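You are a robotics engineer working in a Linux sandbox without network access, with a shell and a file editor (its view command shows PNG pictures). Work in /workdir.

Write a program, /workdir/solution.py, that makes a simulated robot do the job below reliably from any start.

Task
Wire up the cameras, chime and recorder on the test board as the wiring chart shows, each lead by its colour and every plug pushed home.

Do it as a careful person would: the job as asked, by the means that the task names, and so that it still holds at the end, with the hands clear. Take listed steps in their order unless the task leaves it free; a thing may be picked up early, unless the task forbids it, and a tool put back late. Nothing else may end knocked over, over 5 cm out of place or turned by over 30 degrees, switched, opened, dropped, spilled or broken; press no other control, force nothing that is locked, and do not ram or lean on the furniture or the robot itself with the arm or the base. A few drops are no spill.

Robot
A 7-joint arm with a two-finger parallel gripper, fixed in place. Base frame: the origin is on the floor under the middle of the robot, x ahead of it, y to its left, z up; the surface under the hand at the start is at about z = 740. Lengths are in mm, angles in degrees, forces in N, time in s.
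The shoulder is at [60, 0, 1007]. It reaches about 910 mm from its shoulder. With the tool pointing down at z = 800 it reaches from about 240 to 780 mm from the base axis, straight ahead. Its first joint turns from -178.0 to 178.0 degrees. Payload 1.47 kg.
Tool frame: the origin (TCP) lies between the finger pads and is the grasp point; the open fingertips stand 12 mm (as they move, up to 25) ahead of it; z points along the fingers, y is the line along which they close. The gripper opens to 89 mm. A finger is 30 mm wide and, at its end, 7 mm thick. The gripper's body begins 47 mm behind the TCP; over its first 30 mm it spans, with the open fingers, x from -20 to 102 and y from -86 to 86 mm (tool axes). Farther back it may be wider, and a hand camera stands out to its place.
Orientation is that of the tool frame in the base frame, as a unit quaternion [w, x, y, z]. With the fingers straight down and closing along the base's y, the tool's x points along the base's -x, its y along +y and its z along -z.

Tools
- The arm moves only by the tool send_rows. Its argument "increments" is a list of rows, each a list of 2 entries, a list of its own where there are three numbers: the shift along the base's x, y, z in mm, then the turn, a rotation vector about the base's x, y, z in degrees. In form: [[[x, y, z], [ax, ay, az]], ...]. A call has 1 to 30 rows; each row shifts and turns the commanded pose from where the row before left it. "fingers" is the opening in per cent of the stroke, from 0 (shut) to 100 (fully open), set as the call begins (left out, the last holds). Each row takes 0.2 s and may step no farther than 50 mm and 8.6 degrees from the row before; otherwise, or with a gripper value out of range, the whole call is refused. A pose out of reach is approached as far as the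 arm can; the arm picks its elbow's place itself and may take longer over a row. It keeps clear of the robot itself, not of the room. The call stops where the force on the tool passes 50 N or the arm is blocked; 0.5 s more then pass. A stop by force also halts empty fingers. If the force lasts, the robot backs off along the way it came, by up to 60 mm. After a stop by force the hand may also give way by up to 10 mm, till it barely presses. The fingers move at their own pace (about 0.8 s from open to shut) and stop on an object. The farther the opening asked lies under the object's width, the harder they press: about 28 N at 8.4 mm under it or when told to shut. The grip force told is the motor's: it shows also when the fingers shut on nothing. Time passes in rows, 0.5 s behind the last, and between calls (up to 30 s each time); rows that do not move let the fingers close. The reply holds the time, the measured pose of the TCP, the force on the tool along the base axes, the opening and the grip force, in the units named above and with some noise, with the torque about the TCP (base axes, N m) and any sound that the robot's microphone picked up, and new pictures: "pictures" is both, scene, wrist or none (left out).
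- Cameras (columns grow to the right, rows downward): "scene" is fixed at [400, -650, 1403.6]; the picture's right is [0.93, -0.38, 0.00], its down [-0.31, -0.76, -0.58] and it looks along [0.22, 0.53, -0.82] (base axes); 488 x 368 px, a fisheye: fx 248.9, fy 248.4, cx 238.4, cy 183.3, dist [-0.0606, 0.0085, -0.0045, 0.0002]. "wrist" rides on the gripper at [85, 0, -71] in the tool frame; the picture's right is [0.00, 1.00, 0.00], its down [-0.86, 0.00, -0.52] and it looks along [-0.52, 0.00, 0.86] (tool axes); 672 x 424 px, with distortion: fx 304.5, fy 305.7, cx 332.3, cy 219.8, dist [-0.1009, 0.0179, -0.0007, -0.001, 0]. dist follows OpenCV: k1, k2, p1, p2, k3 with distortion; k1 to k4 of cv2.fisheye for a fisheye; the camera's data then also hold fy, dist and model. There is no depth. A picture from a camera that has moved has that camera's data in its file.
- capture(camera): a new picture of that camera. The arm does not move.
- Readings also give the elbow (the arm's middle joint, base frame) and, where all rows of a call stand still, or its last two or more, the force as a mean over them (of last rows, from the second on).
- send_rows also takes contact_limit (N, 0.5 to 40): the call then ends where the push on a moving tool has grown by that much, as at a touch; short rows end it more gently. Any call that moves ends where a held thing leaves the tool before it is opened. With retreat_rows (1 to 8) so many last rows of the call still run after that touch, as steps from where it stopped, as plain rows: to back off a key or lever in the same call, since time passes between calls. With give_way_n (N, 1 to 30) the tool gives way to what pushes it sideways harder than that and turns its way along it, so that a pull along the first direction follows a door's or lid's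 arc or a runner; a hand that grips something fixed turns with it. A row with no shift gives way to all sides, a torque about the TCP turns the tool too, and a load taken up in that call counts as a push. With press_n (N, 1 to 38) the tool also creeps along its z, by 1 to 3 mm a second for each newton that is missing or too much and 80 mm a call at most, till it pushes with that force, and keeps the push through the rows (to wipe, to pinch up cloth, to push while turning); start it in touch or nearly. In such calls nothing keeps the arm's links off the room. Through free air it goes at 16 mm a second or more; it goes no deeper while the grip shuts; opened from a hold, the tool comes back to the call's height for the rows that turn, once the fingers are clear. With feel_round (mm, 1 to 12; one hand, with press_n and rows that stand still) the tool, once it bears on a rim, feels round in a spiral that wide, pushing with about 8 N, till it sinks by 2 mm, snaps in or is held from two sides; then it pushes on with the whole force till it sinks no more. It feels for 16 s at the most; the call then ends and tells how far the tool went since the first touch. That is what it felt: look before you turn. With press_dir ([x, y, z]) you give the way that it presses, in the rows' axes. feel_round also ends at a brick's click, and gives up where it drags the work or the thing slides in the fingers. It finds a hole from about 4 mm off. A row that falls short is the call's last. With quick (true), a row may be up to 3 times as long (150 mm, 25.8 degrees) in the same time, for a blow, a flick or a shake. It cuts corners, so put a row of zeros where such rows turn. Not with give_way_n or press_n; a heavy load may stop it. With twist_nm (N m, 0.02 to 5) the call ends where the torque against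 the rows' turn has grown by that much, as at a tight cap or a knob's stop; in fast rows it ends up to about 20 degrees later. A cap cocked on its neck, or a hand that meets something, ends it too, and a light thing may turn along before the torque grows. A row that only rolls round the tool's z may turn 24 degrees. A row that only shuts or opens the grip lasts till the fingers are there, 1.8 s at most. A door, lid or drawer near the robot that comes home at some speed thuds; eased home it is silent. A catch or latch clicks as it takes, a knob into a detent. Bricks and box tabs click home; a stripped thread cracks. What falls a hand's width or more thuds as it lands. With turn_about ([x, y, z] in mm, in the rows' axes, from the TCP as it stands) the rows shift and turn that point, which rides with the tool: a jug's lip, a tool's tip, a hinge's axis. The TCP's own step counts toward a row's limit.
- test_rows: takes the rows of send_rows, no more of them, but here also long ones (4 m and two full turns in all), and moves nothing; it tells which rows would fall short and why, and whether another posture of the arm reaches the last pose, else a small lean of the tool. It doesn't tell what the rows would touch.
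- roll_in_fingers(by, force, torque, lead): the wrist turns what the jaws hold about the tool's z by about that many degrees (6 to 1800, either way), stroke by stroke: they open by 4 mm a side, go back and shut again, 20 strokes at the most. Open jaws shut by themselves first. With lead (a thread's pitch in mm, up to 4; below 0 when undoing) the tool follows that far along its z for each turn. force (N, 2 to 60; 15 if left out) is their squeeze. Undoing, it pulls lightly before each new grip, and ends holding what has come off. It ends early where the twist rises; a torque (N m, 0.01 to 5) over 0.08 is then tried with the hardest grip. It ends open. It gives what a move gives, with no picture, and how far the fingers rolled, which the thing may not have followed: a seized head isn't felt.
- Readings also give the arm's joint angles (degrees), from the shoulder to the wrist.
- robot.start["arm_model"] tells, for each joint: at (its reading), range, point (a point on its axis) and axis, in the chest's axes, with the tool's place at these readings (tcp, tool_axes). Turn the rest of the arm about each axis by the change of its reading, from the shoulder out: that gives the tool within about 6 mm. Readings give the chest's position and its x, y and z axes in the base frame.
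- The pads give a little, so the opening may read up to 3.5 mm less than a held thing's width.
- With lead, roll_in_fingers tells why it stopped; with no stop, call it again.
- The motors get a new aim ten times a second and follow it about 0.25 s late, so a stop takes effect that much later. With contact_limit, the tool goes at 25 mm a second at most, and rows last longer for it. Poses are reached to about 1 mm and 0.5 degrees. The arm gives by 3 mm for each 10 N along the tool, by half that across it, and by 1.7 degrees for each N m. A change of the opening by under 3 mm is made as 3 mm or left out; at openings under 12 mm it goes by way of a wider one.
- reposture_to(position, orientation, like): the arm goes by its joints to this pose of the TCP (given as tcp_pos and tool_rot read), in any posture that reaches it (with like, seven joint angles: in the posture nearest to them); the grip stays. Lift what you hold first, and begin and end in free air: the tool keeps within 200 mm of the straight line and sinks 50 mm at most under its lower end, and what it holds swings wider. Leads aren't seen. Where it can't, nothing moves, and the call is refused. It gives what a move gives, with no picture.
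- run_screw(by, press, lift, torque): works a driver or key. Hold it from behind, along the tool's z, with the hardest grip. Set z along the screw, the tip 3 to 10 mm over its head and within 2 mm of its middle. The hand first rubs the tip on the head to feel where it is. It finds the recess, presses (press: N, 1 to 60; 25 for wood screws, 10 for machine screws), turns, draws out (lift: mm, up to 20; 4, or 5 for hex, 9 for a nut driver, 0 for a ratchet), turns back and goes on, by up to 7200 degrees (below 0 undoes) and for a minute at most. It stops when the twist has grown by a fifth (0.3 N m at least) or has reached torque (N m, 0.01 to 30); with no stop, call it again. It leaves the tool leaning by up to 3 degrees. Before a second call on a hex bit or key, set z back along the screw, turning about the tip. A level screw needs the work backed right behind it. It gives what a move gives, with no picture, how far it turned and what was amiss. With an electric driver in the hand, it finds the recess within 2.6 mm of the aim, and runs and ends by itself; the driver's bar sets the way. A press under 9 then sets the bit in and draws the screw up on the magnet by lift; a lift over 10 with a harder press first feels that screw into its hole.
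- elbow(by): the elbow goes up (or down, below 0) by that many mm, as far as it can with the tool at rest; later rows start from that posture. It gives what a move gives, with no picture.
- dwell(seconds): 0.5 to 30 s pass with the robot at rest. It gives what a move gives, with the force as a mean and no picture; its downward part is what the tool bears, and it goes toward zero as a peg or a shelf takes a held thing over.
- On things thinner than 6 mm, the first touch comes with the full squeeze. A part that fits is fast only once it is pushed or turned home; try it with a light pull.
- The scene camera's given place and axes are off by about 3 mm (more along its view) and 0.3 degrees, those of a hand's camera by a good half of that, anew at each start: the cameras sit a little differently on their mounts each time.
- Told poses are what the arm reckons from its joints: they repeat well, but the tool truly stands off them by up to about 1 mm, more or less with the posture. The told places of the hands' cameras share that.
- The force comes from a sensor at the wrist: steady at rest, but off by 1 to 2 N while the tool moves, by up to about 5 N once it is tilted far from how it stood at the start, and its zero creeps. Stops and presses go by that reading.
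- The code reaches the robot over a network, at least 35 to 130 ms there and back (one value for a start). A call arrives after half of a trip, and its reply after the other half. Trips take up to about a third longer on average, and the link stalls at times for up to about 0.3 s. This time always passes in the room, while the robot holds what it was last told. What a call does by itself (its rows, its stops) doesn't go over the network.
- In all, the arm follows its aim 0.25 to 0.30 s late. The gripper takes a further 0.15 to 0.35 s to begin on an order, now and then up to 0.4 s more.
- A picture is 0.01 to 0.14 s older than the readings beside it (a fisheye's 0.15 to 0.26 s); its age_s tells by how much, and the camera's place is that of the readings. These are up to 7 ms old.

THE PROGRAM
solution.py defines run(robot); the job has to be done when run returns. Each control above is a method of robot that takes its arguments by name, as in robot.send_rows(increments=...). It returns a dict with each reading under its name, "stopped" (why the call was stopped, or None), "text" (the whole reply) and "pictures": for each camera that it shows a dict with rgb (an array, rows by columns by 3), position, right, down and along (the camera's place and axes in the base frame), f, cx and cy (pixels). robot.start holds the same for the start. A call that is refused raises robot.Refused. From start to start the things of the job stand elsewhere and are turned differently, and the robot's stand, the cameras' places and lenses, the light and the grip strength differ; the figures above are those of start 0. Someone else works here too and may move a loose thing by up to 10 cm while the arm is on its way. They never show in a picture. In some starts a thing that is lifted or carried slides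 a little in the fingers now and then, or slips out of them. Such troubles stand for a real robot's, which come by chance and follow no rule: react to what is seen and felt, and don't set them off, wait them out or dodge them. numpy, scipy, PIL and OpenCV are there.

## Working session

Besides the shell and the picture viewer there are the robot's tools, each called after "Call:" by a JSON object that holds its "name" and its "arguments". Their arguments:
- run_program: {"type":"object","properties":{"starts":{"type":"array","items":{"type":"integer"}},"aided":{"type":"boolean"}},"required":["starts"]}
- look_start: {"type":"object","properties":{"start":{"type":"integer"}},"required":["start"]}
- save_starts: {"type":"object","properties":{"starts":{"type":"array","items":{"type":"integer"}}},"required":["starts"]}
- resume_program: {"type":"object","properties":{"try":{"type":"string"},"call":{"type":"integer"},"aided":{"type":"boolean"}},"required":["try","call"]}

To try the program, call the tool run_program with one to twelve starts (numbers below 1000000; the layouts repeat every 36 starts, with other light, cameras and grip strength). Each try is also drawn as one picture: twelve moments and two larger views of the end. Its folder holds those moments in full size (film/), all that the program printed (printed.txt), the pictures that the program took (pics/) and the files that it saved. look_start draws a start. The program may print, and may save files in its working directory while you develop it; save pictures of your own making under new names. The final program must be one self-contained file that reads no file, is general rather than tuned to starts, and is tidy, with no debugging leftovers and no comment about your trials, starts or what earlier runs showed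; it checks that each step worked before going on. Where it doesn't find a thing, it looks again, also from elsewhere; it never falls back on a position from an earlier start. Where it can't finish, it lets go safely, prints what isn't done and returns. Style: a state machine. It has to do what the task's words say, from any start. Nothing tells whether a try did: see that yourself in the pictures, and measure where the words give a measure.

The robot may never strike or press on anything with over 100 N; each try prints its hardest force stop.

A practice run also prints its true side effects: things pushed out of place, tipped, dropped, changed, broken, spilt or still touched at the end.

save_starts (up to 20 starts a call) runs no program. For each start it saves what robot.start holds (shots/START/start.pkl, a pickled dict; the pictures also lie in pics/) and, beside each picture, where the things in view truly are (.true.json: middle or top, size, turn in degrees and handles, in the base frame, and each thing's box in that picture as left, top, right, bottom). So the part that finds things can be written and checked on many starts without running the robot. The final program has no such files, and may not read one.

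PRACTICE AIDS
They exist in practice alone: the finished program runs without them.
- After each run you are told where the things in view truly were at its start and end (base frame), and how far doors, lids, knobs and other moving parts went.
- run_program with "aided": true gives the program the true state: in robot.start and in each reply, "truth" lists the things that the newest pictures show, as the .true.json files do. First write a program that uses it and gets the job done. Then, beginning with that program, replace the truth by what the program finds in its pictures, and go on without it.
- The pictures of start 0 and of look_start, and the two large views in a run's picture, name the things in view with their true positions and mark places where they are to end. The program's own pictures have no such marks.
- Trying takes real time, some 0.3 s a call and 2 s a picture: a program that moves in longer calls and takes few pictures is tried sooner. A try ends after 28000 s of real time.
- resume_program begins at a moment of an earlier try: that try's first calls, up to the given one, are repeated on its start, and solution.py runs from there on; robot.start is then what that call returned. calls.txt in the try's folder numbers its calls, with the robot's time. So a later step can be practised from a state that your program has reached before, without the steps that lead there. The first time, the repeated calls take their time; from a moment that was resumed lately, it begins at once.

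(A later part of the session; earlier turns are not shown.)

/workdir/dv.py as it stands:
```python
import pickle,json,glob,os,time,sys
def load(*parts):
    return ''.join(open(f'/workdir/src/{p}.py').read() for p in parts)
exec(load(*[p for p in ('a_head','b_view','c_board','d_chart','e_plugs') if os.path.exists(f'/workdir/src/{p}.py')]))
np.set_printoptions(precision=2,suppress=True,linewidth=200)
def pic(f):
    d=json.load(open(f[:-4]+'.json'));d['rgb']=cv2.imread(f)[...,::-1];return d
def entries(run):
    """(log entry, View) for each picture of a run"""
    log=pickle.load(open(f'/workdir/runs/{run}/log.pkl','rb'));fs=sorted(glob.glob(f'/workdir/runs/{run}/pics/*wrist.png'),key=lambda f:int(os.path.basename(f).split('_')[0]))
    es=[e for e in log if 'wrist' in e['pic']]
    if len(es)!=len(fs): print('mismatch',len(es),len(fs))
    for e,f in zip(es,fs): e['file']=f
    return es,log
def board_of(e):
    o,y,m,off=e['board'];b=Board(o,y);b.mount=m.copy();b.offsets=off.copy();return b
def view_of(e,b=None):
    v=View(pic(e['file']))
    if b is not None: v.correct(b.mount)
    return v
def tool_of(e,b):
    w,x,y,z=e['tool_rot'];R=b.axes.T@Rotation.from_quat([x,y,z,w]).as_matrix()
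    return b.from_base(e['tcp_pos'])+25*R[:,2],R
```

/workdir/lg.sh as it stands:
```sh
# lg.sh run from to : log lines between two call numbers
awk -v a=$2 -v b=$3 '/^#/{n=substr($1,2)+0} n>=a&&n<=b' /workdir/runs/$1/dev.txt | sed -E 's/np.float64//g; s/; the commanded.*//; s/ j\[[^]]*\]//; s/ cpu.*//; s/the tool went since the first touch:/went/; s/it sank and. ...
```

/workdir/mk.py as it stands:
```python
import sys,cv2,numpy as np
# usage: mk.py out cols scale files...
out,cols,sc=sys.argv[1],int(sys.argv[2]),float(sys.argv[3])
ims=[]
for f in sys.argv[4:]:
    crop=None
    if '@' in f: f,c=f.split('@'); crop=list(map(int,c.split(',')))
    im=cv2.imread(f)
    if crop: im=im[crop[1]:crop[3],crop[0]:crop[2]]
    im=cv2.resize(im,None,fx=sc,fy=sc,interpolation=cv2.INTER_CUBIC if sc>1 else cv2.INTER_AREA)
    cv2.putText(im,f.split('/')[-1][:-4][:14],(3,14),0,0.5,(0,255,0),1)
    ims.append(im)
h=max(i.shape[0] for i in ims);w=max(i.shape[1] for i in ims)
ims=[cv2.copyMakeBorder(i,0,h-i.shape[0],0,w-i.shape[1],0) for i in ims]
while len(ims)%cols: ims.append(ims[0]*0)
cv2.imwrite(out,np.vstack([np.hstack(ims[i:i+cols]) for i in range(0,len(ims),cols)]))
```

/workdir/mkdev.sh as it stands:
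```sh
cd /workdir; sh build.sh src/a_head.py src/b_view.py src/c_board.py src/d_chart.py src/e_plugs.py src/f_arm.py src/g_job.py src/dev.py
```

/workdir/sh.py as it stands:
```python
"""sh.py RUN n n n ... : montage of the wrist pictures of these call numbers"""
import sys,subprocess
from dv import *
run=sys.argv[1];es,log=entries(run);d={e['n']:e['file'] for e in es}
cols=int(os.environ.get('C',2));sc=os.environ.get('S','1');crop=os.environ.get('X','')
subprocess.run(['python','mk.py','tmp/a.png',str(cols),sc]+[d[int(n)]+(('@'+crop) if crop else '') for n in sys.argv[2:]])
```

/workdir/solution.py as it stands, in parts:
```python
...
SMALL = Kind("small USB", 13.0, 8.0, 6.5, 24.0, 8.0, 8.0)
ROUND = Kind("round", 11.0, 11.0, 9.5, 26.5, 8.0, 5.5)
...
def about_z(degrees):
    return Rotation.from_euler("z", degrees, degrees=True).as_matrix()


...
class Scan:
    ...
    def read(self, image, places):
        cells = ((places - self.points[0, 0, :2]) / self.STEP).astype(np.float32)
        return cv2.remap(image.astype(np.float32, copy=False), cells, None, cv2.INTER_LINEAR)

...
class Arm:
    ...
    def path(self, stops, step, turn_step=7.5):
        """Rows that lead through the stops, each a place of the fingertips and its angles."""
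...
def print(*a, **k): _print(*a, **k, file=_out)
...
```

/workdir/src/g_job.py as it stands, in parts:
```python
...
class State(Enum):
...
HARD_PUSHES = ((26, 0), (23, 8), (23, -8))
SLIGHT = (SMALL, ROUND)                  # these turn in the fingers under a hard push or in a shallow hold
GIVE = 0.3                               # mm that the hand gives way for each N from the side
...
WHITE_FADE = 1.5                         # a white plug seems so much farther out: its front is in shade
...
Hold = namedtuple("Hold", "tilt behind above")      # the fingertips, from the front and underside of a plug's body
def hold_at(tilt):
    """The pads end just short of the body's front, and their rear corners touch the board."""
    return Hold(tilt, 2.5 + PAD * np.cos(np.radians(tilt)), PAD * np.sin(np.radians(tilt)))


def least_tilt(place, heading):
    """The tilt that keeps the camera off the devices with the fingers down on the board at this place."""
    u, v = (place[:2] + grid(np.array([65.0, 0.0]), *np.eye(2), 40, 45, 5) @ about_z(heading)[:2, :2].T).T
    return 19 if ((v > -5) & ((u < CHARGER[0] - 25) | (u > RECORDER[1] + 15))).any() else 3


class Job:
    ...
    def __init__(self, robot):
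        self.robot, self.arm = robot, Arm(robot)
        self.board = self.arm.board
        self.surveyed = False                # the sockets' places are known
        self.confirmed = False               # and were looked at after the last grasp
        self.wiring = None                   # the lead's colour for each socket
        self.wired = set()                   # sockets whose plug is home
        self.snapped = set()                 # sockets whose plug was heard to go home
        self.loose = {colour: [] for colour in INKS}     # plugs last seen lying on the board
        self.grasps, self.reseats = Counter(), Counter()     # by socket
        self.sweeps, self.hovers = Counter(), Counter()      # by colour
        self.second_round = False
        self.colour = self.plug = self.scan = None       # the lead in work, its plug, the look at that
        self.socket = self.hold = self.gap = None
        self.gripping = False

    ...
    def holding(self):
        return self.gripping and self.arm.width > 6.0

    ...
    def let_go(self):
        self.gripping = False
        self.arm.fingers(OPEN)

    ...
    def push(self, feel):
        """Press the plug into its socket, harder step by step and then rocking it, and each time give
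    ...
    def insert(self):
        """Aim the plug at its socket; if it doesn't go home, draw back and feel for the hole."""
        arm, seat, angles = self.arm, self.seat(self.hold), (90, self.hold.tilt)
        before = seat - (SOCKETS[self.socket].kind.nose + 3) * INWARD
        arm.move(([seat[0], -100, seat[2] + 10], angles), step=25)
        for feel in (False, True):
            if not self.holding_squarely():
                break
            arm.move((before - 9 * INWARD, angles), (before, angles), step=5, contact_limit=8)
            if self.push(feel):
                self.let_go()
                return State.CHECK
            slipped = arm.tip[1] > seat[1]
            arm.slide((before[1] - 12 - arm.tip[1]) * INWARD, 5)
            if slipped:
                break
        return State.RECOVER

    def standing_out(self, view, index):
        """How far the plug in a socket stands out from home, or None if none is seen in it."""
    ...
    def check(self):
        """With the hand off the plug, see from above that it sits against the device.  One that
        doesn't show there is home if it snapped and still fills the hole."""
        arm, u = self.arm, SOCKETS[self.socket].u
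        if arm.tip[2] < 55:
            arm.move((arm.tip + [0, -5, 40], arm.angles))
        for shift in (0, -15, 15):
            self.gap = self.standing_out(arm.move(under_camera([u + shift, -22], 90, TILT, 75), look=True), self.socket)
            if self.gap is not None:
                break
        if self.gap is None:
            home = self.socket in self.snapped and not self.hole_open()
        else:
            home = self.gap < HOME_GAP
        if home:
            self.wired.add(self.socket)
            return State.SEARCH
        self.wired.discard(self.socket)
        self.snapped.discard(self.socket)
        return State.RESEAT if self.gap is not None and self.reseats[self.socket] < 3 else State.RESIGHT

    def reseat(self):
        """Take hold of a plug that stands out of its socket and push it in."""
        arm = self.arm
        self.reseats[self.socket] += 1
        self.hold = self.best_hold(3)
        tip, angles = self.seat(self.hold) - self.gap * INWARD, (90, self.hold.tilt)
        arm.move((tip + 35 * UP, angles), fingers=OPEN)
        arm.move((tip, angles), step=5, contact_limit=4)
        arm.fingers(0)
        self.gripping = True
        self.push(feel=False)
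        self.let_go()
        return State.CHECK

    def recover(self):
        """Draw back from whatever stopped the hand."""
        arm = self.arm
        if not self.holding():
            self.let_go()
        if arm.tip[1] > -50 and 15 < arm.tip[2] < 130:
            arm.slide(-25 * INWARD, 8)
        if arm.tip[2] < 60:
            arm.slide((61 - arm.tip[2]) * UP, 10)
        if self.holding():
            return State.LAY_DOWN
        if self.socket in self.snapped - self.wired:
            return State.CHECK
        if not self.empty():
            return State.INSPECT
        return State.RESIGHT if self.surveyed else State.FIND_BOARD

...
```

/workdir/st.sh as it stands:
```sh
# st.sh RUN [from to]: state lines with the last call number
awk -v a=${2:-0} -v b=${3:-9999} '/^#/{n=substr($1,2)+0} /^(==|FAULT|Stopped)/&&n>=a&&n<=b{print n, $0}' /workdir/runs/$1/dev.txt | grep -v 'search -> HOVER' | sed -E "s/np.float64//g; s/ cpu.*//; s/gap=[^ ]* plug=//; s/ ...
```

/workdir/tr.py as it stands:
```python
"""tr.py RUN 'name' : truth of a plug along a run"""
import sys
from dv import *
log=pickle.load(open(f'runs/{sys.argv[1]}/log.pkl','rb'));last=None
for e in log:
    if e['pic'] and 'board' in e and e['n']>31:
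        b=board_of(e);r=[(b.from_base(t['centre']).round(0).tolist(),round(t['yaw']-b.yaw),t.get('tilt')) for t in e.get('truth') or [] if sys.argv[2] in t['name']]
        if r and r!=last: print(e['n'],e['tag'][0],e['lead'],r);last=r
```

```bash
cd /workdir && sh st.sh 029_start440 1 700 | cut -c1-130; grep -n "FAULT\|Stopped" runs/029_start440/dev.txt
```

```text
2 find_board -> BRACE None sNone None tNone
21 brace -> READ_CHART None sNone None tNone
22 read_chart -> SURVEY None sNone None tNone
35 survey -> SEARCH None sNone None tNone
41 search -> SEARCH None sNone None tNone
42 hover -> GRASP black s3 USB, [-331.5, -76.4], 179.1, 0.95 tNone
48 grasp -> INSERT black s3 USB, [-331.5, -76.4], 179.1, 0.95 t3
50 FAULT short, 3
52 insert -> CHECK black s3 USB, [-331.5, -76.4], 179.1, 0.95 t3
56 check -> RESIGHT black s3 USB, [-331.5, -76.4], 179.1, 0.95 t3
58 resight -> SEARCH black s3 USB, [-331.5, -76.4], 179.1, 0.95 t3
59 hover -> GRASP black s0 small USB, [-320.2, -115.4], 182.3, 0.95 t3
65 grasp -> INSERT black s0 small USB, [-320.2, -115.4], 182.3, 0.95 t5
67 FAULT short, 0
69 insert -> CHECK black s0 small USB, [-320.2, -115.4], 182.3, 0.95 t5
73 check -> RESIGHT black s0 small USB, [-320.2, -115.4], 182.3, 0.95 t5
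75 resight -> SEARCH black s0 small USB, [-320.2, -115.4], 182.3, 0.95 t5
81 search -> SEARCH black s0 small USB, [-320.2, -115.4], 182.3, 0.95 t5
84 hover -> GRASP black s0 small USB, [-300.8, -23.3], 102.9, 0.95 t5
90 grasp -> INSERT black s0 small USB, [-300.8, -23.3], 102.9, 0.95 t19
98 insert -> CHECK black s0 small USB, [-300.8, -23.3], 102.9, 0.95 t19
100 check -> SEARCH black s0 small USB, [-300.8, -23.3], 102.9, 0.95 t19
101 hover -> GRASP black s3 USB, [-80.7, -63.3], 75.2, 0.91 t19
107 grasp -> LAY_DOWN black s3 USB, [-80.7, -63.3], 75.2, 0.91 t3
111 lay_down -> RESIGHT black s3 USB, [-119.5, -123.5], 75.2, 0.91 t3
113 resight -> SEARCH black s3 USB, [-119.5, -123.5], 75.2, 0.91 t3
114 hover -> GRASP black s3 USB, [-125.6, -127.4], 61.2, 0.88 t3
120 grasp -> INSERT black s3 USB, [-125.6, -127.4], 61.2, 0.88 t3
141 insert -> RECOVER black s3 USB, [-125.6, -127.4], 61.2, 0.88 t3
143 recover -> LAY_DOWN black s3 USB, [-125.6, -127.4], 61.2, 0.88 t3
147 lay_down -> RESIGHT black s3 USB, [-121.0, -130.5], 61.2, 0.88 t3
149 resight -> SEARCH black s3 USB, [-121.0, -130.5], 61.2, 0.88 t3
150 hover -> GRASP black s3 USB, [-122.2, -129.6], 56.6, 0.84 t3
156 grasp -> INSERT black s3 USB, [-122.2, -129.6], 56.6, 0.84 t3
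177 insert -> RECOVER black s3 USB, [-122.2, -129.6], 56.6, 0.84 t3
179 recover -> LAY_DOWN black s3 USB, [-122.2, -129.6], 56.6, 0.84 t3
183 lay_down -> RESIGHT black s3 USB, [-116.5, -134.5], 56.6, 0.84 t3
185 resight -> SEARCH black s3 USB, [-116.5, -134.5], 56.6, 0.84 t3
186 hover -> GRASP black s3 USB, [-117.3, -137.4], 54.6, 0.81 t3
192 grasp -> INSERT black s3 USB, [-117.3, -137.4], 54.6, 0.81 t3
216 insert -> RECOVER black s3 USB, [-117.3, -137.4], 54.6, 0.81 t3
218 recover -> LAY_DOWN black s3 USB, [-117.3, -137.4], 54.6, 0.81 t3
222 lay_down -> RESIGHT black s3 USB, [-115.5, -112.0], 54.6, 0.81 t3
224 resight -> SEARCH black s3 USB, [-115.5, -112.0], 54.6, 0.81 t3
225 hover -> GRASP black s3 USB, [-118.4, -117.2], 68.6, 0.85 t3
231 grasp -> INSERT black s3 USB, [-118.4, -117.2], 68.6, 0.85 t3
259 insert -> RECOVER black s3 USB, [-118.4, -117.2], 68.6, 0.85 t3
261 recover -> LAY_DOWN black s3 USB, [-118.4, -117.2], 68.6, 0.85 t3
265 lay_down -> RESIGHT black s3 USB, [-191.0, -117.0], 68.6, 0.85 t3
267 resight -> SEARCH black s3 USB, [-191.0, -117.0], 68.6, 0.85 t3
268 hover -> GRASP red s4 USB, [-74.1, -116.6], 182.8, 0.96 t3
274 grasp -> INSERT red s4 USB, [-74.1, -116.6], 182.8, 0.96 t3
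282 insert -> CHECK red s4 USB, [-74.1, -116.6], 182.8, 0.96 t3
284 check -> SEARCH red s4 USB, [-74.1, -116.6], 182.8, 0.96 t3
285 hover -> GRASP red s5 round, [-81.3, -157.2], 178.1, 0.96 t3
291 grasp -> INSERT red s5 round, [-81.3, -157.2], 178.1, 0.96 t3
293 FAULT short, 5
295 insert -> CHECK red s5 round, [-81.3, -157.2], 178.1, 0.96 t3
299 check -> RESIGHT red s5 round, [-81.3, -157.2], 178.1, 0.96 t3
301 resight -> SEARCH red s5 round, [-81.3, -157.2], 178.1, 0.96 t3
307 search -> SEARCH red s5 round, [-81.3, -157.2], 178.1, 0.96 t3
308 hover -> GRASP red s5 round, [48.9, -25.3], 66.0, 0.96 t3
314 grasp -> INSERT red s5 round, [48.9, -25.3], 66.0, 0.96 t3
323 insert -> CHECK red s5 round, [48.9, -25.3], 66.0, 0.96 t3
325 check -> SEARCH red s5 round, [48.9, -25.3], 66.0, 0.96 t3
328 hover -> GRASP white s2 USB, [-331.7, -156.6], 178.5, 0.93 t3
334 grasp -> INSERT white s2 USB, [-331.7, -156.6], 178.5, 0.93 t3
336 FAULT short, 2
338 insert -> CHECK white s2 USB, [-331.7, -156.6], 178.5, 0.93 t3
340 check -> RESEAT white s2 USB, [-331.7, -156.6], 178.5, 0.93 t3
347 reseat -> CHECK white s2 USB, [-331.7, -156.6], 178.5, 0.93 t3
349 check -> RESEAT white s2 USB, [-331.7, -156.6], 178.5, 0.93 t3
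356 reseat -> CHECK white s2 USB, [-331.7, -156.6], 178.5, 0.93 t3
358 check -> RESEAT white s2 USB, [-331.7, -156.6], 178.5, 0.93 t3
365 reseat -> CHECK white s2 USB, [-331.7, -156.6], 178.5, 0.93 t3
367 check -> RESIGHT white s2 USB, [-331.7, -156.6], 178.5, 0.93 t3
369 resight -> SEARCH white s2 USB, [-331.7, -156.6], 178.5, 0.93 t3
370 hover -> SEARCH white s2 small USB, [-332.8, -197.1], 181.1, 0.94 t3
371 hover -> GRASP white s1 small USB, [-299.4, -196.2], 164.9, 0.94 t3
377 grasp -> INSERT white s1 small USB, [-299.4, -196.2], 164.9, 0.94 t5
379 FAULT short, 1
381 insert -> CHECK white s1 small USB, [-299.4, -196.2], 164.9, 0.94 t5
385 check -> RESIGHT white s1 small USB, [-299.4, -196.2], 164.9, 0.94 t5
387 resight -> SEARCH white s1 small USB, [-299.4, -196.2], 164.9, 0.94 t5
388 hover -> GRASP white s2 USB, [-106.8, -24.2], 88.0, 0.94 t5
394 grasp -> INSERT white s2 USB, [-106.8, -24.2], 88.0, 0.94 t3
402 insert -> CHECK white s2 USB, [-106.8, -24.2], 88.0, 0.94 t3
404 check -> SEARCH white s2 USB, [-106.8, -24.2], 88.0, 0.94 t3
405 hover -> GRASP white s1 small USB, [-199.2, -22.7], 102.8, 0.95 t3
411 grasp -> INSERT white s1 small USB, [-199.2, -22.7], 102.8, 0.95 t19
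419 insert -> CHECK white s1 small USB, [-199.2, -22.7], 102.8, 0.95 t19
421 check -> SEARCH white s1 small USB, [-199.2, -22.7], 102.8, 0.95 t19
422 hover -> GRASP blue s6 network, [167.9, -78.1], 180.1, 0.95 t19
428 grasp -> INSERT blue s6 network, [167.9, -78.1], 180.1, 0.95 t3
430 FAULT short, 6
432 insert -> CHECK blue s6 network, [167.9, -78.1], 180.1, 0.95 t3
436 check -> RESIGHT blue s6 network, [167.9, -78.1], 180.1, 0.95 t3
438 resight -> SEARCH blue s6 network, [167.9, -78.1], 180.1, 0.95 t3
439 hover -> SEARCH blue s6 network, [168.0, -118.6], 181.5, 0.94 t3
440 hover -> GRASP blue s6 network, [141.6, -121.7], 148.1, 0.96 t3
446 grasp -> INSERT blue s6 network, [141.6, -121.7], 148.1, 0.96 t3
453 insert -> CHECK blue s6 network, [141.6, -121.7], 148.1, 0.96 t3
455 check -> SEARCH blue s6 network, [141.6, -121.7], 148.1, 0.96 t3
461 search -> SEARCH blue s6 network, [141.6, -121.7], 148.1, 0.96 t3
467 search -> SEARCH blue s6 network, [141.6, -121.7], 148.1, 0.96 t3
473 search -> SEARCH blue s6 network, [141.6, -121.7], 148.1, 0.96 t3
474 hover -> SEARCH blue s6 network, [98.3, -22.4], 97.6, 0.9 t3
475 hover -> GRASP yellow s7 network, [167.4, -158.0], 176.3, 0.9 t3
481 grasp -> INSERT yellow s7 network, [167.4, -158.0], 176.3, 0.9 t3
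488 insert -> CHECK yellow s7 network, [167.4, -158.0], 176.3, 0.9 t3
490 check -> SEARCH yellow s7 network, [167.4, -158.0], 176.3, 0.9 t3
491 hover -> SEARCH yellow s7 network, [167.6, -200.0], 182.2, 0.88 t3
492 hover -> SEARCH yellow s7 network, [79.0, -15.0], 95.9, 0.76 t3
498 search -> SEARCH yellow s7 network, [79.0, -15.0], 95.9, 0.76 t3
499 hover -> GRASP yellow s8 network, [128.2, -213.3], 180.3, 0.93 t3
505 grasp -> INSERT yellow s8 network, [128.2, -213.3], 180.3, 0.93 t12
513 insert -> CHECK yellow s8 network, [128.2, -213.3], 180.3, 0.93 t12
515 check -> SEARCH yellow s8 network, [128.2, -213.3], 180.3, 0.93 t12
515 search -> INSPECT yellow s8 network, [128.2, -213.3], 180.3, 0.93 t12
519 inspect -> FIND_BOARD yellow s8 network, [128.2, -213.3], 180.3, 0.93 t12
521 find_board -> BRACE yellow s8 network, [128.2, -213.3], 180.3, 0.93 t12
542 brace -> READ_CHART yellow s8 network, [128.2, -213.3], 180.3, 0.93 t12
542 read_chart -> SURVEY yellow s8 network, [128.2, -213.3], 180.3, 0.93 t12
549 survey -> SEARCH yellow s8 network, [128.2, -213.3], 180.3, 0.93 t12
555 search -> SEARCH yellow s8 network, [128.2, -213.3], 180.3, 0.93 t12
561 search -> SEARCH yellow s8 network, [128.2, -213.3], 180.3, 0.93 t12
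567 search -> SEARCH yellow s8 network, [128.2, -213.3], 180.3, 0.93 t12
573 search -> SEARCH yellow s8 network, [128.2, -213.3], 180.3, 0.93 t12
574 hover -> SEARCH blue s8 network, [89.6, -21.6], 84.0, 0.89 t12
574 search -> INSPECT blue s8 network, [89.6, -21.6], 84.0, 0.89 t12
578 inspect -> FINISH blue s8 network, [89.6, -21.6], 84.0, 0.89 t12
580 finish -> DONE blue s8 network, [89.6, -21.6], 84.0, 0.89 t12
59:FAULT ('short', 3)
82:FAULT ('short', 0)
351:FAULT ('short', 5)
405:FAULT ('short', 2)
459:FAULT ('short', 1)
524:FAULT ('short', 6)
```

```bash
cd /workdir && python tr.py 029_start440 'black usb' | cut -c1-120 | head -40; sh lg.sh 029_start440 101 145 | cut -c1-170; C=3 S=0.66 python sh.py 029_start440 54 101 114 150 186 225
```

```text
33 survey:795 (None, None) [([-329.0, -75.0, 4.0], 90, 90)]
36 sweep:834 (None, None) [([-331.0, -76.0, 4.0], 90, 90)]
54 check:1041 ('black', 3) [([-67.0, -63.0, 11.0], -15, 79)]
71 check:1041 ('black', 0) [([-76.0, -63.0, 10.0], -21, 78)]
100 check:1041 ('black', 0) [([-80.0, -64.0, 10.0], -22, 78)]
112 resight:805 ('black', 3) [([-125.0, -127.0, 11.0], -34, 71)]
148 resight:805 ('black', 3) [([-121.0, -130.0, 9.0], -33, 68)]
184 resight:805 ('black', 3) [([-116.0, -137.0, 10.0], -36, 68)]
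223 resight:805 ('black', 3) [([-117.0, -117.0, 8.0], -21, 72)]
266 resight:805 ('black', 3) [([-191.0, -118.0, 8.0], -26, 71)]
284 check:1041 ('red', 4) [([-190.0, -117.0, 8.0], -26, 71)]
297 check:1041 ('red', 5) [([-189.0, -118.0, 8.0], -26, 71)]
383 check:1041 ('white', 1) [([-189.0, -118.0, 8.0], -27, 72)]
521 look_over:736 ('yellow', 8) [([-190.0, -120.0, 8.0], -27, 72)]
542 look_over:736 ('yellow', 8) [([-189.0, -119.0, 8.0], -27, 72)]
544 survey:795 ('yellow', 8) [([-188.0, -120.0, 8.0], -27, 72)]
550 sweep:834 ('yellow', 8) [([-189.0, -118.0, 8.0], -27, 72)]
#101 t311 hover:866 F[-92.3, -121.5, 60.4] A[74.2, 12.2, -0.2] w28.1 f[1, 0, 0] PIC
== hover -> GRASP black s3 gap=-1.0 plug=('USB', [-80.7, -63.3], (75.2), (0.91)) tilt=19
#103 t314 grasp:922 F[-81.4, -67.6, 54.5] A[74.9, 2.8, 0.1] w28.1 f[1, 0, 0]
#104 t316 grasp:923 F[-81.6, -67.2, 15.6] A[75.0, 2.9, 0.1] w28.1 f[1, 0, 0]
#105 t319 grasp:924 F[-81.8, -67.5, 0.7] A[75.0, 2.9, 0.1] w28.1 f[1, -1, 1] row 11: LIM
#106 t320 grasp:936 F[-81.6, -67.5, 0.9] A[75.0, 2.9, 0.1] w18.5 f[1, -1, 1]
#107 t322 grasp:939 F[-81.6, -67.2, 45.9] A[75.3, 3.4, 0.2] w18.5 f[1, 0, 0]
== grasp -> LAY_DOWN black s3 gap=-1.0 plug=('USB', [-80.7, -63.3], (75.2), (0.91)) tilt=3
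#108 t323 lay_down:963 F[-120.3, -128.0, 22.8] A[75.5, 3.0, -0.3] w18.5 f[1, 0, 0]
#109 t327 lay_down:964 F[-120.9, -128.1, 1.0] A[75.5, 2.9, -0.4] w17.8 f[1, 0, 1] row 13: LIM
#110 t328 let_go:719 F[-120.8, -128.1, 1.0] A[75.5, 3.0, -0.3] w27.4 f[1, 0, 1]
#111 t329 rise:906 F[-120.2, -128.2, 50.3] A[75.5, 3.2, -0.2] w27.4 f[1, 0, 0]
== lay_down -> RESIGHT black s3 gap=-1.0 plug=('USB', [-119.5, -123.5], (75.2), (0.91)) tilt=3
#112 t333 resight:805 F[-44.1, -119.3, 70.2] A[179.8, 12.3, 0.0] w27.4 f[1, -1, 0] PIC
#113 t338 resight:805 F[-163.7, -119.8, 70.0] A[359.8, 12.3, 0.1] w27.4 f[1, 0, 0] PIC
== resight -> SEARCH black s3 gap=-1.0 plug=('USB', [-119.5, -123.5], (75.2), (0.91)) tilt=3
== search -> HOVER black s3 gap=-1.0 plug=('USB', [-119.5, -123.5], (75.2), (0.91)) tilt=3
#114 t341 hover:866 F[-135.9, -184.4, 60.8] A[75.2, 12.2, 0.2] w27.4 f[1, 0, 1] PIC
== hover -> GRASP black s3 gap=-1.0 plug=('USB', [-125.6, -127.4], (61.2), (0.88)) tilt=3
#116 t344 grasp:922 F[-127.6, -131.9, 55.5] A[61.3, 2.8, -0.1] w27.4 f[1, -1, 0]
#117 t346 grasp:923 F[-127.8, -131.5, 15.9] A[61.3, 2.9, 0.0] w27.4 f[1, 0, 1]
#118 t348 grasp:924 F[-127.6, -131.4, 5.9] A[61.3, 2.9, 0.0] w27.4 f[1, 0, 1]
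#119 t350 grasp:936 F[-127.7, -131.5, 6.0] A[61.3, 2.9, 0.0] w15.9 f[0, 0, 1]
#120 t351 grasp:939 F[-127.5, -132.1, 51.4] A[61.3, 2.9, 0.0] w15.9 f[1, 0, 0]
== grasp -> INSERT black s3 gap=-1.0 plug=('USB', [-125.6, -127.4], (61.2), (0.88)) tilt=3
#121 t353 insert:1005 F[-66.6, -100.0, 50.1] A[89.9, 3.0, 0.1] w15.9 f[1, 0, 0]
#122 t357 insert:1009 F[-67.8, -28.8, 39.6] A[89.8, 3.0, 0.1] w15.9 f[1, -1, 0]
#123 t358 press:578 F[-67.6, -25.8, 39.8] A[89.9, 2.4, 0.0] w15.9 f[2, -11, 6]
#124 t360 press:578 F[-67.5, -25.8, 39.6] A[90.0, 2.7, -0.1] w15.9 f[2, -16, 5]
#125 t361 press:578 F[-66.6, -26.0, 42.0] A[90.0, 3.7, 0.1] w15.9 f[0, -1, 1]
#126 t363 press:578 F[-66.6, -26.4, 42.3] A[90.0, 3.3, 0.2] w15.9 f[1, -1, -1]
#127 t364 insert:1014 F[-66.6, -40.9, 42.6] A[90.0, 3.4, 0.3] w15.9 f[1, 0, 0]
#128 t366 insert:1009 F[-66.5, -28.8, 39.3] A[89.9, 3.0, -0.1] w15.9 f[1, 0, 0]
#129 t383 press:578 F[-67.6, -23.4, 43.4] A[89.8, 1.6, -0.4] w15.9 f[6, -7, -4] went [1.3, 2.4, 3.4]
#130 t384 press:578 F[-67.7, -23.3, 42.9] A[89.8, 2.6, -0.2] w15.9 f[6, -11, -1]
#131 t386 press:578 F[-67.7, -23.4, 42.6] A[90.0, 2.7, -0.1] w15.9 f[4, -16, 0]
#132 t388 press:578 F[-67.8, -23.2, 42.4] A[90.0, 2.9, -0.1] w15.9 f[4, -20, 3]
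#133 t389 press:578 F[-67.7, -23.1, 42.4] A[89.9, 2.7, -0.1] w15.9 f[4, -22, 3]
#134 t391 press:578 F[-67.6, -23.1, 40.5] A[90.2, 7.0, 0.1] w15.9 f[3, -24, 3]
#135 t393 press:578 F[-67.3, -22.2, 43.7] A[90.3, -1.1, 0.1] w15.9 f[3, -23, 1]
#136 t394 press:578 F[-67.4, -21.4, 43.2] A[90.2, 2.3, 0.1] w15.9 f[3, -26, 2]
#137 t396 press:578 F[-67.4, -20.4, 40.3] A[90.6, 12.0, -0.1] w15.9 f[1, -22, 2]
#138 t398 press:578 F[-67.3, -19.3, 46.9] A[90.3, -5.6, -0.1] w15.9 f[1, -24, 1]
#139 t400 press:578 F[-65.3, -21.4, 51.8] A[90.2, -3.1, 0.0] w15.9 f[0, -7, -2]
#140 t401 press:578 F[-65.4, -22.0, 54.5] A[90.3, -4.2, 0.3] w15.9 f[1, 0, 0]
#141 t403 insert:1014 F[-65.9, -41.8, 54.3] A[90.3, -4.2, 0.3] w15.9 f[0, -1, 0]
== insert -> RECOVER black s3 gap=-1.0 plug=('USB', [-125.6, -127.4], (61.2), (0.88)) tilt=3
#142 t404 recover:1075 F[-65.5, -66.6, 53.9] A[90.3, -4.2, 0.3] w15.9 f[1, 0, 0]
#143 t405 recover:1077 F[-65.5, -66.8, 61.1] A[90.3, -4.3, 0.3] w15.9 f[1, 0, 0]
== recover -> LAY_DOWN black s3 gap=-1.0 plug=('USB', [-125.6, -127.4], (61.2), (0.88)) tilt=3
#144 t407 lay_down:963 F[-123.2, -134.0, 29.2] A[61.2, 3.0, 0.1] w15.9 f[1, 0, 0]
#145 t410 lay_down:964 F[-123.8, -133.6, 8.3] A[61.2, 2.9, 0.0] w15.9 f[1, 0, 1] row 12: LIM
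```

View /workdir/tmp/a.png

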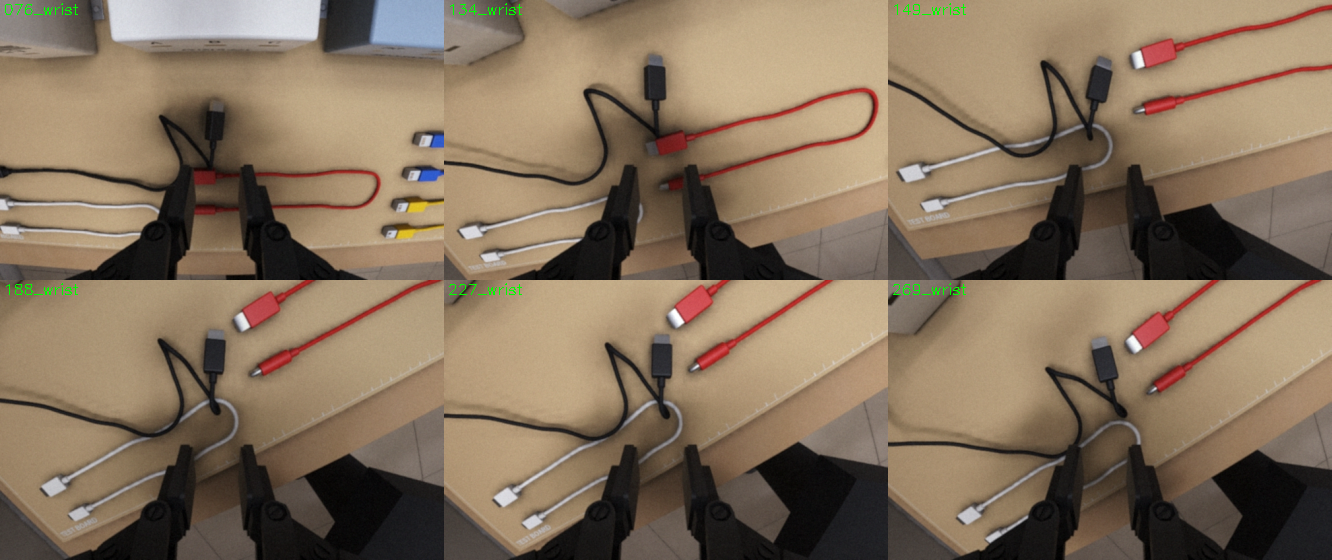

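```bash
cd /workdir && python - <<'E'
p='src/g_job.py';s=open(p).read()
def rep(a,b):
    global s
    assert s.count(a)==1,(s.count(a),a)
    s=s.replace(a,b)
rep("""SLIGHT = (SMALL, ROUND) ""","""PITCHES = (0, 0, 14)                     # by vain attempts: a plug may lie with its tail propped up by its cable
SLIGHT = (SMALL, ROUND) """)
rep('''def least_tilt(place, heading):''','''def pitched(hold, pitch):
    """The same hold with the plug's nose raised by this angle."""
    behind, above, _ = about_z(-pitch) @ [hold.behind, hold.above, 0.0]
    return Hold(hold.tilt + pitch, behind, above)


def least_tilt(place, heading):''')
rep("""        self.grasps, self.reseats = Counter(), Counter()     # by socket
        self.sweeps, self.hovers = Counter(), Counter()      # by colour
""","""        self.grasps, self.balks, self.reseats = Counter(), Counter(), Counter()      # by socket
        self.sweeps, self.hovers = Counter(), Counter()                              # by colour
""")
rep("""        arm, seat, angles = self.arm, self.seat(self.hold), (90, self.hold.tilt)
        before =""","""        self.hold = pitched(self.hold, PITCHES[self.balks[self.socket] % len(PITCHES)])
        arm, seat, angles = self.arm, self.seat(self.hold), (90, self.hold.tilt)
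        before =""")
rep("""            if slipped:
                break
        return State.RECOVER
""","""            if slipped:
                break
        self.balks[self.socket] += self.holding()
        return State.RECOVER
""")
rep("""        return State.RESEAT if self.gap is not None and self.reseats[self.socket] < 3 else State.RESIGHT
""","""        self.loose[self.wiring[self.socket]] = []
        return State.RESEAT if self.gap is not None and self.reseats[self.socket] < 3 else State.RESIGHT
""")
rep("""        self.gripping = True
        self.push(feel=False)
""","""        self.gripping = True
        if not self.holding():
            return State.RECOVER
        self.push(feel=False)
""")
rep('''        """Draw back from whatever stopped the hand."""
        arm = self.arm
        if not self.holding():
            self.let_go()
''','''        """Draw back from whatever stopped the hand.  A lead that got away has to be looked for anew."""
        arm = self.arm
        if not self.holding():
            if self.gripping:
                self.loose[self.colour] = []
            self.let_go()
''')
open(p,'w').write(s)
E
sh mkdev.sh; python - <<'E'
import sys; sys.path.insert(0,'/workdir')
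src=open('/workdir/solution.py').read().split('# ======== DEV')[0]; exec(src)
print(pitched(hold_at(3),14), pitched(hold_at(3),0), max(len(l) for l in src.split('\n')))
E
```

```text
Hold(tilt=17, behind=np.float64(17.15014706740495), above=np.float64(-3.466939669647341)) Hold(tilt=3, behind=np.float64(17.47944302131861), above=np.float64(0.7850393436441575)) 120
```

Call:
{"name": "run_program", "arguments": {"starts": [440], "aided": true}}

```text
start 440: the program ran to its end; ended at 1715 s after 655 calls; force stops 1, the hardest at 50 N; side effects: none; picture: runs/030_start440/film.png
truly, at the start (base frame, mm): black lead middle [195.0, 566.0, 750.0]; black usb plug middle [131.0, 663.0, 752.0], turned 43.0 degrees; black small usb plug middle [102.0, 635.0, 752.0], turned 43.0 degrees; white lead middle [137.0, 511.0, 750.0]; white usb plug middle [73.0, 608.0, 752.0], turned 43.0 degrees; white small usb plug middle [44.0, 580.0, 752.0], turned 43.0 degrees; red lead middle [338.0, 357.0, 750.0]; red usb plug middle [274.0, 454.0, 752.0], turned 43.0 degrees; red round plug middle [245.0, 427.0, 753.0], turned 43.0 degrees; blue lead middle [539.0, 204.0, 751.0]; blue network plug middle [473.0, 302.0, 754.0], turned 43.0 degrees; blue network plug middle [444.0, 275.0, 754.0], turned 43.0 degrees; yellow lead middle [481.0, 149.0, 751.0]; yellow network plug middle [415.0, 247.0, 754.0], turned 43.0 degrees; yellow network plug middle [386.0, 220.0, 754.0], turned 43.0 degrees; test board middle [371.0, 432.0, 799.0], turned -47.0 degrees
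truly, at the end (base frame, mm): black lead middle [247.0, 548.0, 766.0]; black usb plug middle [364.0, 516.0, 786.0], turned -46.0 degrees; black small usb plug middle [193.0, 687.0, 786.0], turned -45.0 degrees; white lead middle [230.0, 497.0, 764.0]; white usb plug middle [338.0, 542.0, 786.0], turned -46.0 degrees; white small usb plug middle [267.0, 613.0, 786.0], turned -45.0 degrees; red lead middle [391.0, 378.0, 767.0]; red usb plug middle [391.0, 490.0, 786.0], turned -45.0 degrees; red round plug middle [448.0, 433.0, 786.0], turned -46.0 degrees; blue lead middle [479.0, 308.0, 761.0]; blue network plug middle [484.0, 401.0, 786.0], turned -45.0 degrees; blue network plug middle [507.0, 290.0, 761.0], turned -141.0 degrees; yellow lead middle [519.0, 255.0, 764.0]; yellow network plug middle [515.0, 370.0, 786.0], turned -45.0 degrees; yellow network plug middle [579.0, 306.0, 786.0], turned -45.0 degrees; test board middle [378.0, 433.0, 799.0], turned -45.0 degrees
variant 9
wired 9 {'find_board': 2, 'hover': 26, 'grasp': 23, 'lay_down': 7, 'reseat': 3, 'resight': 15, 'recover': 7} unwind 6 short 0
```

```bash
cd /workdir; sh st.sh 030_start440 95 700 | cut -c1-130 | grep -E "black s3|blue|FAULT|Stopped"; grep -n "Stopped" runs/030_start440/dev.txt;  python tr.py 030_start440 'blue network' | cut -c1-150 | tail -32
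```

```text
102 insert -> RECOVER black s3 USB, [-76.5, -52.6], 84.9, 0.86 t3
104 recover -> LAY_DOWN black s3 USB, [-76.5, -52.6], 84.9, 0.86 t3
108 lay_down -> RESIGHT black s3 USB, [-7.5, -186.5], 84.9, 0.86 t3
110 resight -> SEARCH black s3 USB, [-7.5, -186.5], 84.9, 0.86 t3
111 hover -> GRASP black s3 USB, [-10.7, -194.0], 76.0, 0.85 t3
117 grasp -> INSERT black s3 USB, [-10.7, -194.0], 76.0, 0.85 t3
142 insert -> RECOVER black s3 USB, [-10.7, -194.0], 76.0, 0.85 t3
144 recover -> LAY_DOWN black s3 USB, [-10.7, -194.0], 76.0, 0.85 t3
148 lay_down -> RESIGHT black s3 USB, [-3.5, -191.0], 76.0, 0.85 t3
150 resight -> SEARCH black s3 USB, [-3.5, -191.0], 76.0, 0.85 t3
151 hover -> GRASP black s3 USB, [-9.2, -198.5], 65.9, 0.85 t3
157 grasp -> INSERT black s3 USB, [-9.2, -198.5], 65.9, 0.85 t3
165 insert -> CHECK black s3 USB, [-9.2, -198.5], 65.9, 0.85 t17
167 check -> SEARCH black s3 USB, [-9.2, -198.5], 65.9, 0.85 t17
168 hover -> SEARCH black s3 small USB, [-312.7, -113.7], 184.9, 0.93 t17
174 search -> SEARCH black s3 small USB, [-312.7, -113.7], 184.9, 0.93 t17
183 FAULT short, 0
240 FAULT short, 5
282 FAULT short, 2
372 FAULT short, 1
411 hover -> GRASP blue s6 network, [167.8, -79.6], 180.5, 0.95 t19
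417 grasp -> INSERT blue s6 network, [167.8, -79.6], 180.5, 0.95 t3
419 FAULT short, 6
421 insert -> CHECK blue s6 network, [167.8, -79.6], 180.5, 0.95 t3
423 check -> RESEAT blue s6 network, [167.8, -79.6], 180.5, 0.95 t3
432 reseat -> CHECK blue s6 network, [167.8, -79.6], 180.5, 0.95 t3
434 check -> SEARCH blue s6 network, [167.8, -79.6], 180.5, 0.95 t3
440 search -> SEARCH blue s6 network, [167.8, -79.6], 180.5, 0.95 t3
441 hover -> GRASP blue s9 network, [142.1, -123.3], 149.0, 0.95 t3
447 grasp -> INSERT blue s9 network, [142.1, -123.3], 149.0, 0.95 t12
449 FAULT short, 9
451 insert -> CHECK blue s9 network, [142.1, -123.3], 149.0, 0.95 t12
455 check -> RESIGHT blue s9 network, [142.1, -123.3], 149.0, 0.95 t12
457 resight -> SEARCH blue s9 network, [142.1, -123.3], 149.0, 0.95 t12
463 search -> SEARCH blue s9 network, [142.1, -123.3], 149.0, 0.95 t12
464 hover -> GRASP blue s9 network, [318.8, -32.5], 79.5, 0.84 t12
471 grasp -> LAY_DOWN blue s9 network, [318.8, -32.5], 79.5, 0.84 t19
475 lay_down -> RESIGHT blue s9 network, [223.0, -119.5], 79.5, 0.84 t19
479 resight -> SEARCH blue s9 network, [223.0, -119.5], 79.5, 0.84 t19
480 hover -> GRASP blue s9 network, [218.1, -120.3], 71.9, 0.87 t19
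486 grasp -> LAY_DOWN blue s9 network, [218.1, -120.3], 71.9, 0.87 t12
490 lay_down -> RESIGHT blue s9 network, [237.5, -118.0], 71.9, 0.87 t12
492 resight -> SEARCH blue s9 network, [237.5, -118.0], 71.9, 0.87 t12
495 hover -> GRASP blue s9 network, [235.9, -119.4], 68.7, 0.82 t12
501 grasp -> LAY_DOWN blue s9 network, [235.9, -119.4], 68.7, 0.82 t12
505 lay_down -> RESIGHT blue s9 network, [194.5, -117.5], 68.7, 0.82 t12
507 resight -> SEARCH blue s9 network, [194.5, -117.5], 68.7, 0.82 t12
508 hover -> GRASP blue s9 network, [197.1, -117.9], 68.3, 0.83 t12
514 grasp -> LAY_DOWN blue s9 network, [197.1, -117.9], 68.3, 0.83 t19
518 lay_down -> RESIGHT blue s9 network, [210.5, -125.0], 68.3, 0.83 t19
520 resight -> SEARCH blue s9 network, [210.5, -125.0], 68.3, 0.83 t19
521 hover -> GRASP blue s9 network, [208.5, -125.5], 63.0, 0.84 t19
527 Stopped in GRASP: stopped in row 4: the held thing left the tool; the commanded pose is now the measured o
529 recover -> RESIGHT blue s9 network, [208.5, -125.5], 63.0, 0.84 t12
531 resight -> SEARCH blue s9 network, [208.5, -125.5], 63.0, 0.84 t12
649 hover -> SEARCH blue s8 network, [185.3, -63.9], -9.9, 0.71 t12
649 search -> INSPECT blue s8 network, [185.3, -63.9], -9.9, 0.71 t12
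653 inspect -> FINISH blue s8 network, [185.3, -63.9], -9.9, 0.71 t12
655 finish -> DONE blue s8 network, [185.3, -63.9], -9.9, 0.71 t12
646:Stopped in GRASP: stopped in row 4: the held thing left the tool; the commanded pose is now the measured one
35 survey:802 (None, None) [([168.0, -81.0, 6.0], 90, 90), ([167.0, -121.0, 6.0], 90, 90)]
38 sweep:841 (None, None) [([165.0, -80.0, 6.0], 90, 90), ([165.0, -120.0, 6.0], 90, 90)]
423 check:1050 ('blue', 6) [([100.0, -17.0, 38.0], 1, 90), ([141.0, -123.0, 6.0], 59, 90)]
434 check:1050 ('blue', 6) [([100.0, -10.0, 38.0], 0, 90), ([141.0, -123.0, 6.0], 59, 90)]
453 check:1050 ('blue', 9) [([100.0, -10.0, 38.0], 0, 90), ([319.0, -31.0, 9.0], -9, 80)]
478 resight:812 ('blue', 9) [([100.0, -10.0, 38.0], 0, 90), ([218.0, -119.0, 9.0], -17, 89)]
491 resight:812 ('blue', 9) [([100.0, -10.0, 38.0], 0, 90), ([237.0, -117.0, 9.0], -21, 90)]
506 resight:812 ('blue', 9) [([100.0, -10.0, 38.0], 0, 90), ([199.0, -116.0, 10.0], -18, 84)]
519 resight:812 ('blue', 9) [([100.0, -10.0, 38.0], 0, 90), ([209.0, -124.0, 9.0], -25, 89)]
530 resight:812 ('blue', 9) [([100.0, -10.0, 38.0], 0, 90), ([218.0, -128.0, 9.0], -41, 89)]
549 resight:812 ('yellow', 7) [([100.0, -10.0, 38.0], 0, 90), ([190.0, -99.0, 9.0], -115, 77)]
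582 check:1050 ('yellow', 7) [([100.0, -10.0, 38.0], 0, 91), ([191.0, -77.0, 13.0], -102, 64)]
598 check:1050 ('yellow', 8) [([100.0, -10.0, 38.0], 0, 91), ([194.0, -72.0, 13.0], -96, 65)]
604 look_over:743 ('yellow', 8) [([98.0, -12.0, 38.0], -1, 91), ([193.0, -75.0, 13.0], -97, 65)]
623 look_over:743 ('yellow', 8) [([100.0, -11.0, 38.0], 0, 91), ([194.0, -73.0, 13.0], -96, 65)]
625 survey:802 ('yellow', 8) [([100.0, -10.0, 38.0], 0, 91), ([195.0, -72.0, 13.0], -96, 65)]
631 sweep:841 ('yellow', 8) [([100.0, -10.0, 38.0], 0, 91), ([194.0, -73.0, 13.0], -96, 65)]
```

```bash
cd /workdir && sh lg.sh 030_start440 463 531 | cut -c1-170 | grep -v "resight\|rise\|^== search\|let_go"; grep -n "force" runs/030_start440/dev.txt | cut -c1-250; C=3 S=0.66 python sh.py 030_start440 464 480 495 521 530 649
```

```text
#463 t1246 sweep:841 F[-266.1, -124.7, 169.3] A[180.0, 11.8, -0.2] w28.1 f[0, 0, 1] PIC
#464 t1252 hover:873 F[306.3, -91.8, 59.7] A[78.4, 11.9, -0.2] w28.1 f[0, 0, 1] PIC
== hover -> GRASP blue s9 gap=None plug=('network', [318.8, -32.5], (79.5), (0.84)) tilt=12
#467 t1256 grasp:929 F[318.1, -36.8, 55.1] A[79.5, 18.8, 0.3] w28.1 f[1, 0, 1]
#468 t1258 grasp:930 F[317.3, -37.3, 20.5] A[79.5, 18.8, 0.3] w28.1 f[1, 0, 1]
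#469 t1260 grasp:931 F[317.9, -37.3, 9.8] A[79.5, 18.7, 0.2] w28.1 f[0, 0, 1]
#470 t1261 grasp:943 F[318.3, -36.7, 10.5] A[79.5, 19.1, 0.1] w14.4 f[1, 0, 2]
#471 t1263 grasp:946 F[317.5, -54.4, 55.5] A[79.6, 19.0, 0.2] w14.4 f[1, 0, 1]
== grasp -> LAY_DOWN blue s9 gap=None plug=('network', [318.8, -32.5], (79.5), (0.84)) tilt=19
#472 t1265 lay_down:970 F[221.3, -124.1, 31.8] A[79.6, 19.1, -0.2] w14.4 f[1, 0, 1]
#473 t1268 lay_down:971 F[221.7, -123.5, 10.4] A[79.7, 19.1, -0.2] w14.4 f[0, 0, 2] row 13: LIM
== lay_down -> RESIGHT blue s9 gap=None plug=('network', [223.0, -119.5], (79.5), (0.84)) tilt=19
#476 t1273 go_to_rest:730 F[-0.4, -140.4, 260.1] A[90.0, 12.1, 0.2] w28.1 f[0, 0, 1]
#477 t1277 unwind:595 F[-0.9, -140.7, 259.9] A[90.0, 12.1, 0.3] w28.1 f[0, 0, 1]
#480 t1289 hover:873 F[211.7, -181.5, 60.6] A[79.8, 12.3, -0.3] w28.1 f[1, 0, 1] PIC
== hover -> GRASP blue s9 gap=None plug=('network', [218.1, -120.3], (71.9), (0.87)) tilt=19
#482 t1292 grasp:929 F[217.3, -125.5, 55.4] A[71.9, 12.2, 0.0] w28.1 f[0, 0, 1]
#483 t1294 grasp:930 F[218.0, -125.5, 18.7] A[71.9, 12.3, -0.1] w28.1 f[0, 0, 1]
#484 t1297 grasp:931 F[218.5, -125.3, 3.2] A[71.9, 12.1, -0.1] w28.1 f[0, 0, 1] row 10: LIM
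#485 t1299 grasp:943 F[217.4, -124.6, 3.6] A[71.8, 12.3, -0.1] w18.5 f[1, -1, 4]
#486 t1300 grasp:946 F[216.3, -124.7, 47.6] A[71.7, 11.7, -0.1] w18.5 f[0, 0, 1]
== grasp -> LAY_DOWN blue s9 gap=None plug=('network', [218.1, -120.3], (71.9), (0.87)) tilt=12
#487 t1302 lay_down:970 F[235.7, -122.6, 25.3] A[71.9, 11.9, -0.0] w18.5 f[0, 0, 1]
#488 t1306 lay_down:971 F[235.3, -122.0, 3.7] A[72.0, 12.1, 0.0] w18.5 f[0, 0, 2] row 13: LIM
== lay_down -> RESIGHT blue s9 gap=None plug=('network', [237.5, -118.0], (71.9), (0.87)) tilt=12
#493 t1322 go_to_rest:730 F[0.1, -141.0, 260.5] A[90.4, 12.1, 0.0] w27.4 f[0, 0, 1]
#494 t1324 unwind:595 F[0.2, -141.5, 260.4] A[90.4, 12.2, -0.0] w27.4 f[0, 0, 1]
#495 t1327 hover:873 F[217.0, -177.3, 60.7] A[72.1, 11.9, 0.2] w27.4 f[0, 0, 1] PIC
== hover -> GRASP blue s9 gap=None plug=('network', [235.9, -119.4], (68.7), (0.82)) tilt=12
#497 t1330 grasp:929 F[234.6, -124.6, 54.5] A[68.8, 12.0, 0.2] w27.4 f[0, 0, 1]
#498 t1332 grasp:930 F[234.5, -124.5, 17.9] A[68.8, 11.9, 0.2] w27.4 f[0, 0, 1]
#499 t1335 grasp:931 F[234.4, -124.5, 3.1] A[68.8, 11.9, 0.2] w27.4 f[1, 0, 1] row 10: LIM
#500 t1336 grasp:943 F[234.5, -124.5, 3.4] A[68.9, 12.0, -0.3] w18.5 f[1, 0, 2]
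#501 t1338 grasp:946 F[234.3, -124.5, 48.3] A[68.4, 11.9, 0.2] w18.5 f[0, 0, 1]
== grasp -> LAY_DOWN blue s9 gap=None plug=('network', [235.9, -119.4], (68.7), (0.82)) tilt=12
#502 t1340 lay_down:970 F[192.7, -122.4, 24.8] A[68.4, 11.9, -0.3] w18.5 f[1, 0, 1]
#503 t1342 lay_down:971 F[192.7, -123.0, 3.5] A[68.6, 11.9, -0.3] w18.5 f[0, 0, 1] row 12: LIM
== lay_down -> RESIGHT blue s9 gap=None plug=('network', [194.5, -117.5], (68.7), (0.82)) tilt=12
#508 t1358 hover:873 F[172.0, -176.0, 59.6] A[68.8, 12.0, 0.0] w27.4 f[1, 0, 1] PIC
== hover -> GRASP blue s9 gap=None plug=('network', [197.1, -117.9], (68.3), (0.83)) tilt=12
#510 t1360 grasp:929 F[195.0, -121.5, 54.4] A[68.2, 18.9, 0.2] w27.4 f[1, 0, 1]
#511 t1363 grasp:930 F[194.9, -121.5, 19.0] A[68.2, 18.9, 0.2] w27.4 f[1, 0, 1]
#512 t1365 grasp:931 F[195.1, -122.0, 4.9] A[68.3, 18.9, 0.1] w27.4 f[1, 0, 2] row 10: LIM
#513 t1366 grasp:943 F[195.0, -121.9, 5.1] A[68.3, 18.9, 0.2] w18.1 f[0, 0, 2]
#514 t1368 grasp:946 F[195.1, -121.7, 50.2] A[68.2, 18.9, 0.1] w18.1 f[0, 0, 1]
== grasp -> LAY_DOWN blue s9 gap=None plug=('network', [197.1, -117.9], (68.3), (0.83)) tilt=19
#515 t1369 lay_down:970 F[209.0, -129.9, 26.5] A[68.2, 19.3, 0.1] w18.1 f[0, 0, 1]
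#516 t1372 lay_down:971 F[208.6, -129.1, 5.3] A[68.2, 19.4, 0.1] w18.1 f[0, 0, 2] row 13: LIM
== lay_down -> RESIGHT blue s9 gap=None plug=('network', [210.5, -125.0], (68.3), (0.83)) tilt=19
#521 t1387 hover:873 F[187.3, -183.6, 59.8] A[68.2, 11.9, -0.2] w27.8 f[0, 0, 1] PIC
== hover -> GRASP blue s9 gap=None plug=('network', [208.5, -125.5], (63.0), (0.84)) tilt=19
#523 t1390 grasp:929 F[206.1, -129.2, 55.0] A[62.9, 11.7, -0.2] w27.8 f[0, 0, 1]
#524 t1392 grasp:930 F[206.2, -129.9, 18.3] A[62.9, 11.8, -0.2] w27.8 f[0, 0, 1]
#525 t1395 grasp:931 F[206.0, -130.0, 3.3] A[62.9, 11.7, -0.2] w27.8 f[0, 0, 1] row 11: LIM
#526 t1396 grasp:943 F[206.0, -129.9, 3.4] A[63.0, 11.8, -0.1] w18.5 f[0, 1, 2]
#527 t1398 grasp:946 F[206.0, -130.0, 48.2] A[63.0, 12.2, 0.4] w0.0 f[0, 0, 1] row 4: the held thing left the tool
Stopped in GRASP: stopped in row 4: the held thing left the tool
#529 t1400 recover:1091 F[206.0, -130.6, 60.7] A[63.0, 12.2, 0.4] w28.1 f[0, 0, 1]
== recover -> RESIGHT blue s9 gap=None plug=('network', [208.5, -125.5], (63.0), (0.84)) tilt=12
659:#537 t1423 grasp:943 F[172.9, -160.0, 9.4] A[177.9, 3.2, -0.2] w14.1 f[0, -1, 6] j[35, 14, -3, 134, 7, 33, -107] stops so far: 1, the hardest at 50 N row 1: the force on the tool passed its limit at 50 N (the readings are from after the stop); th
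```

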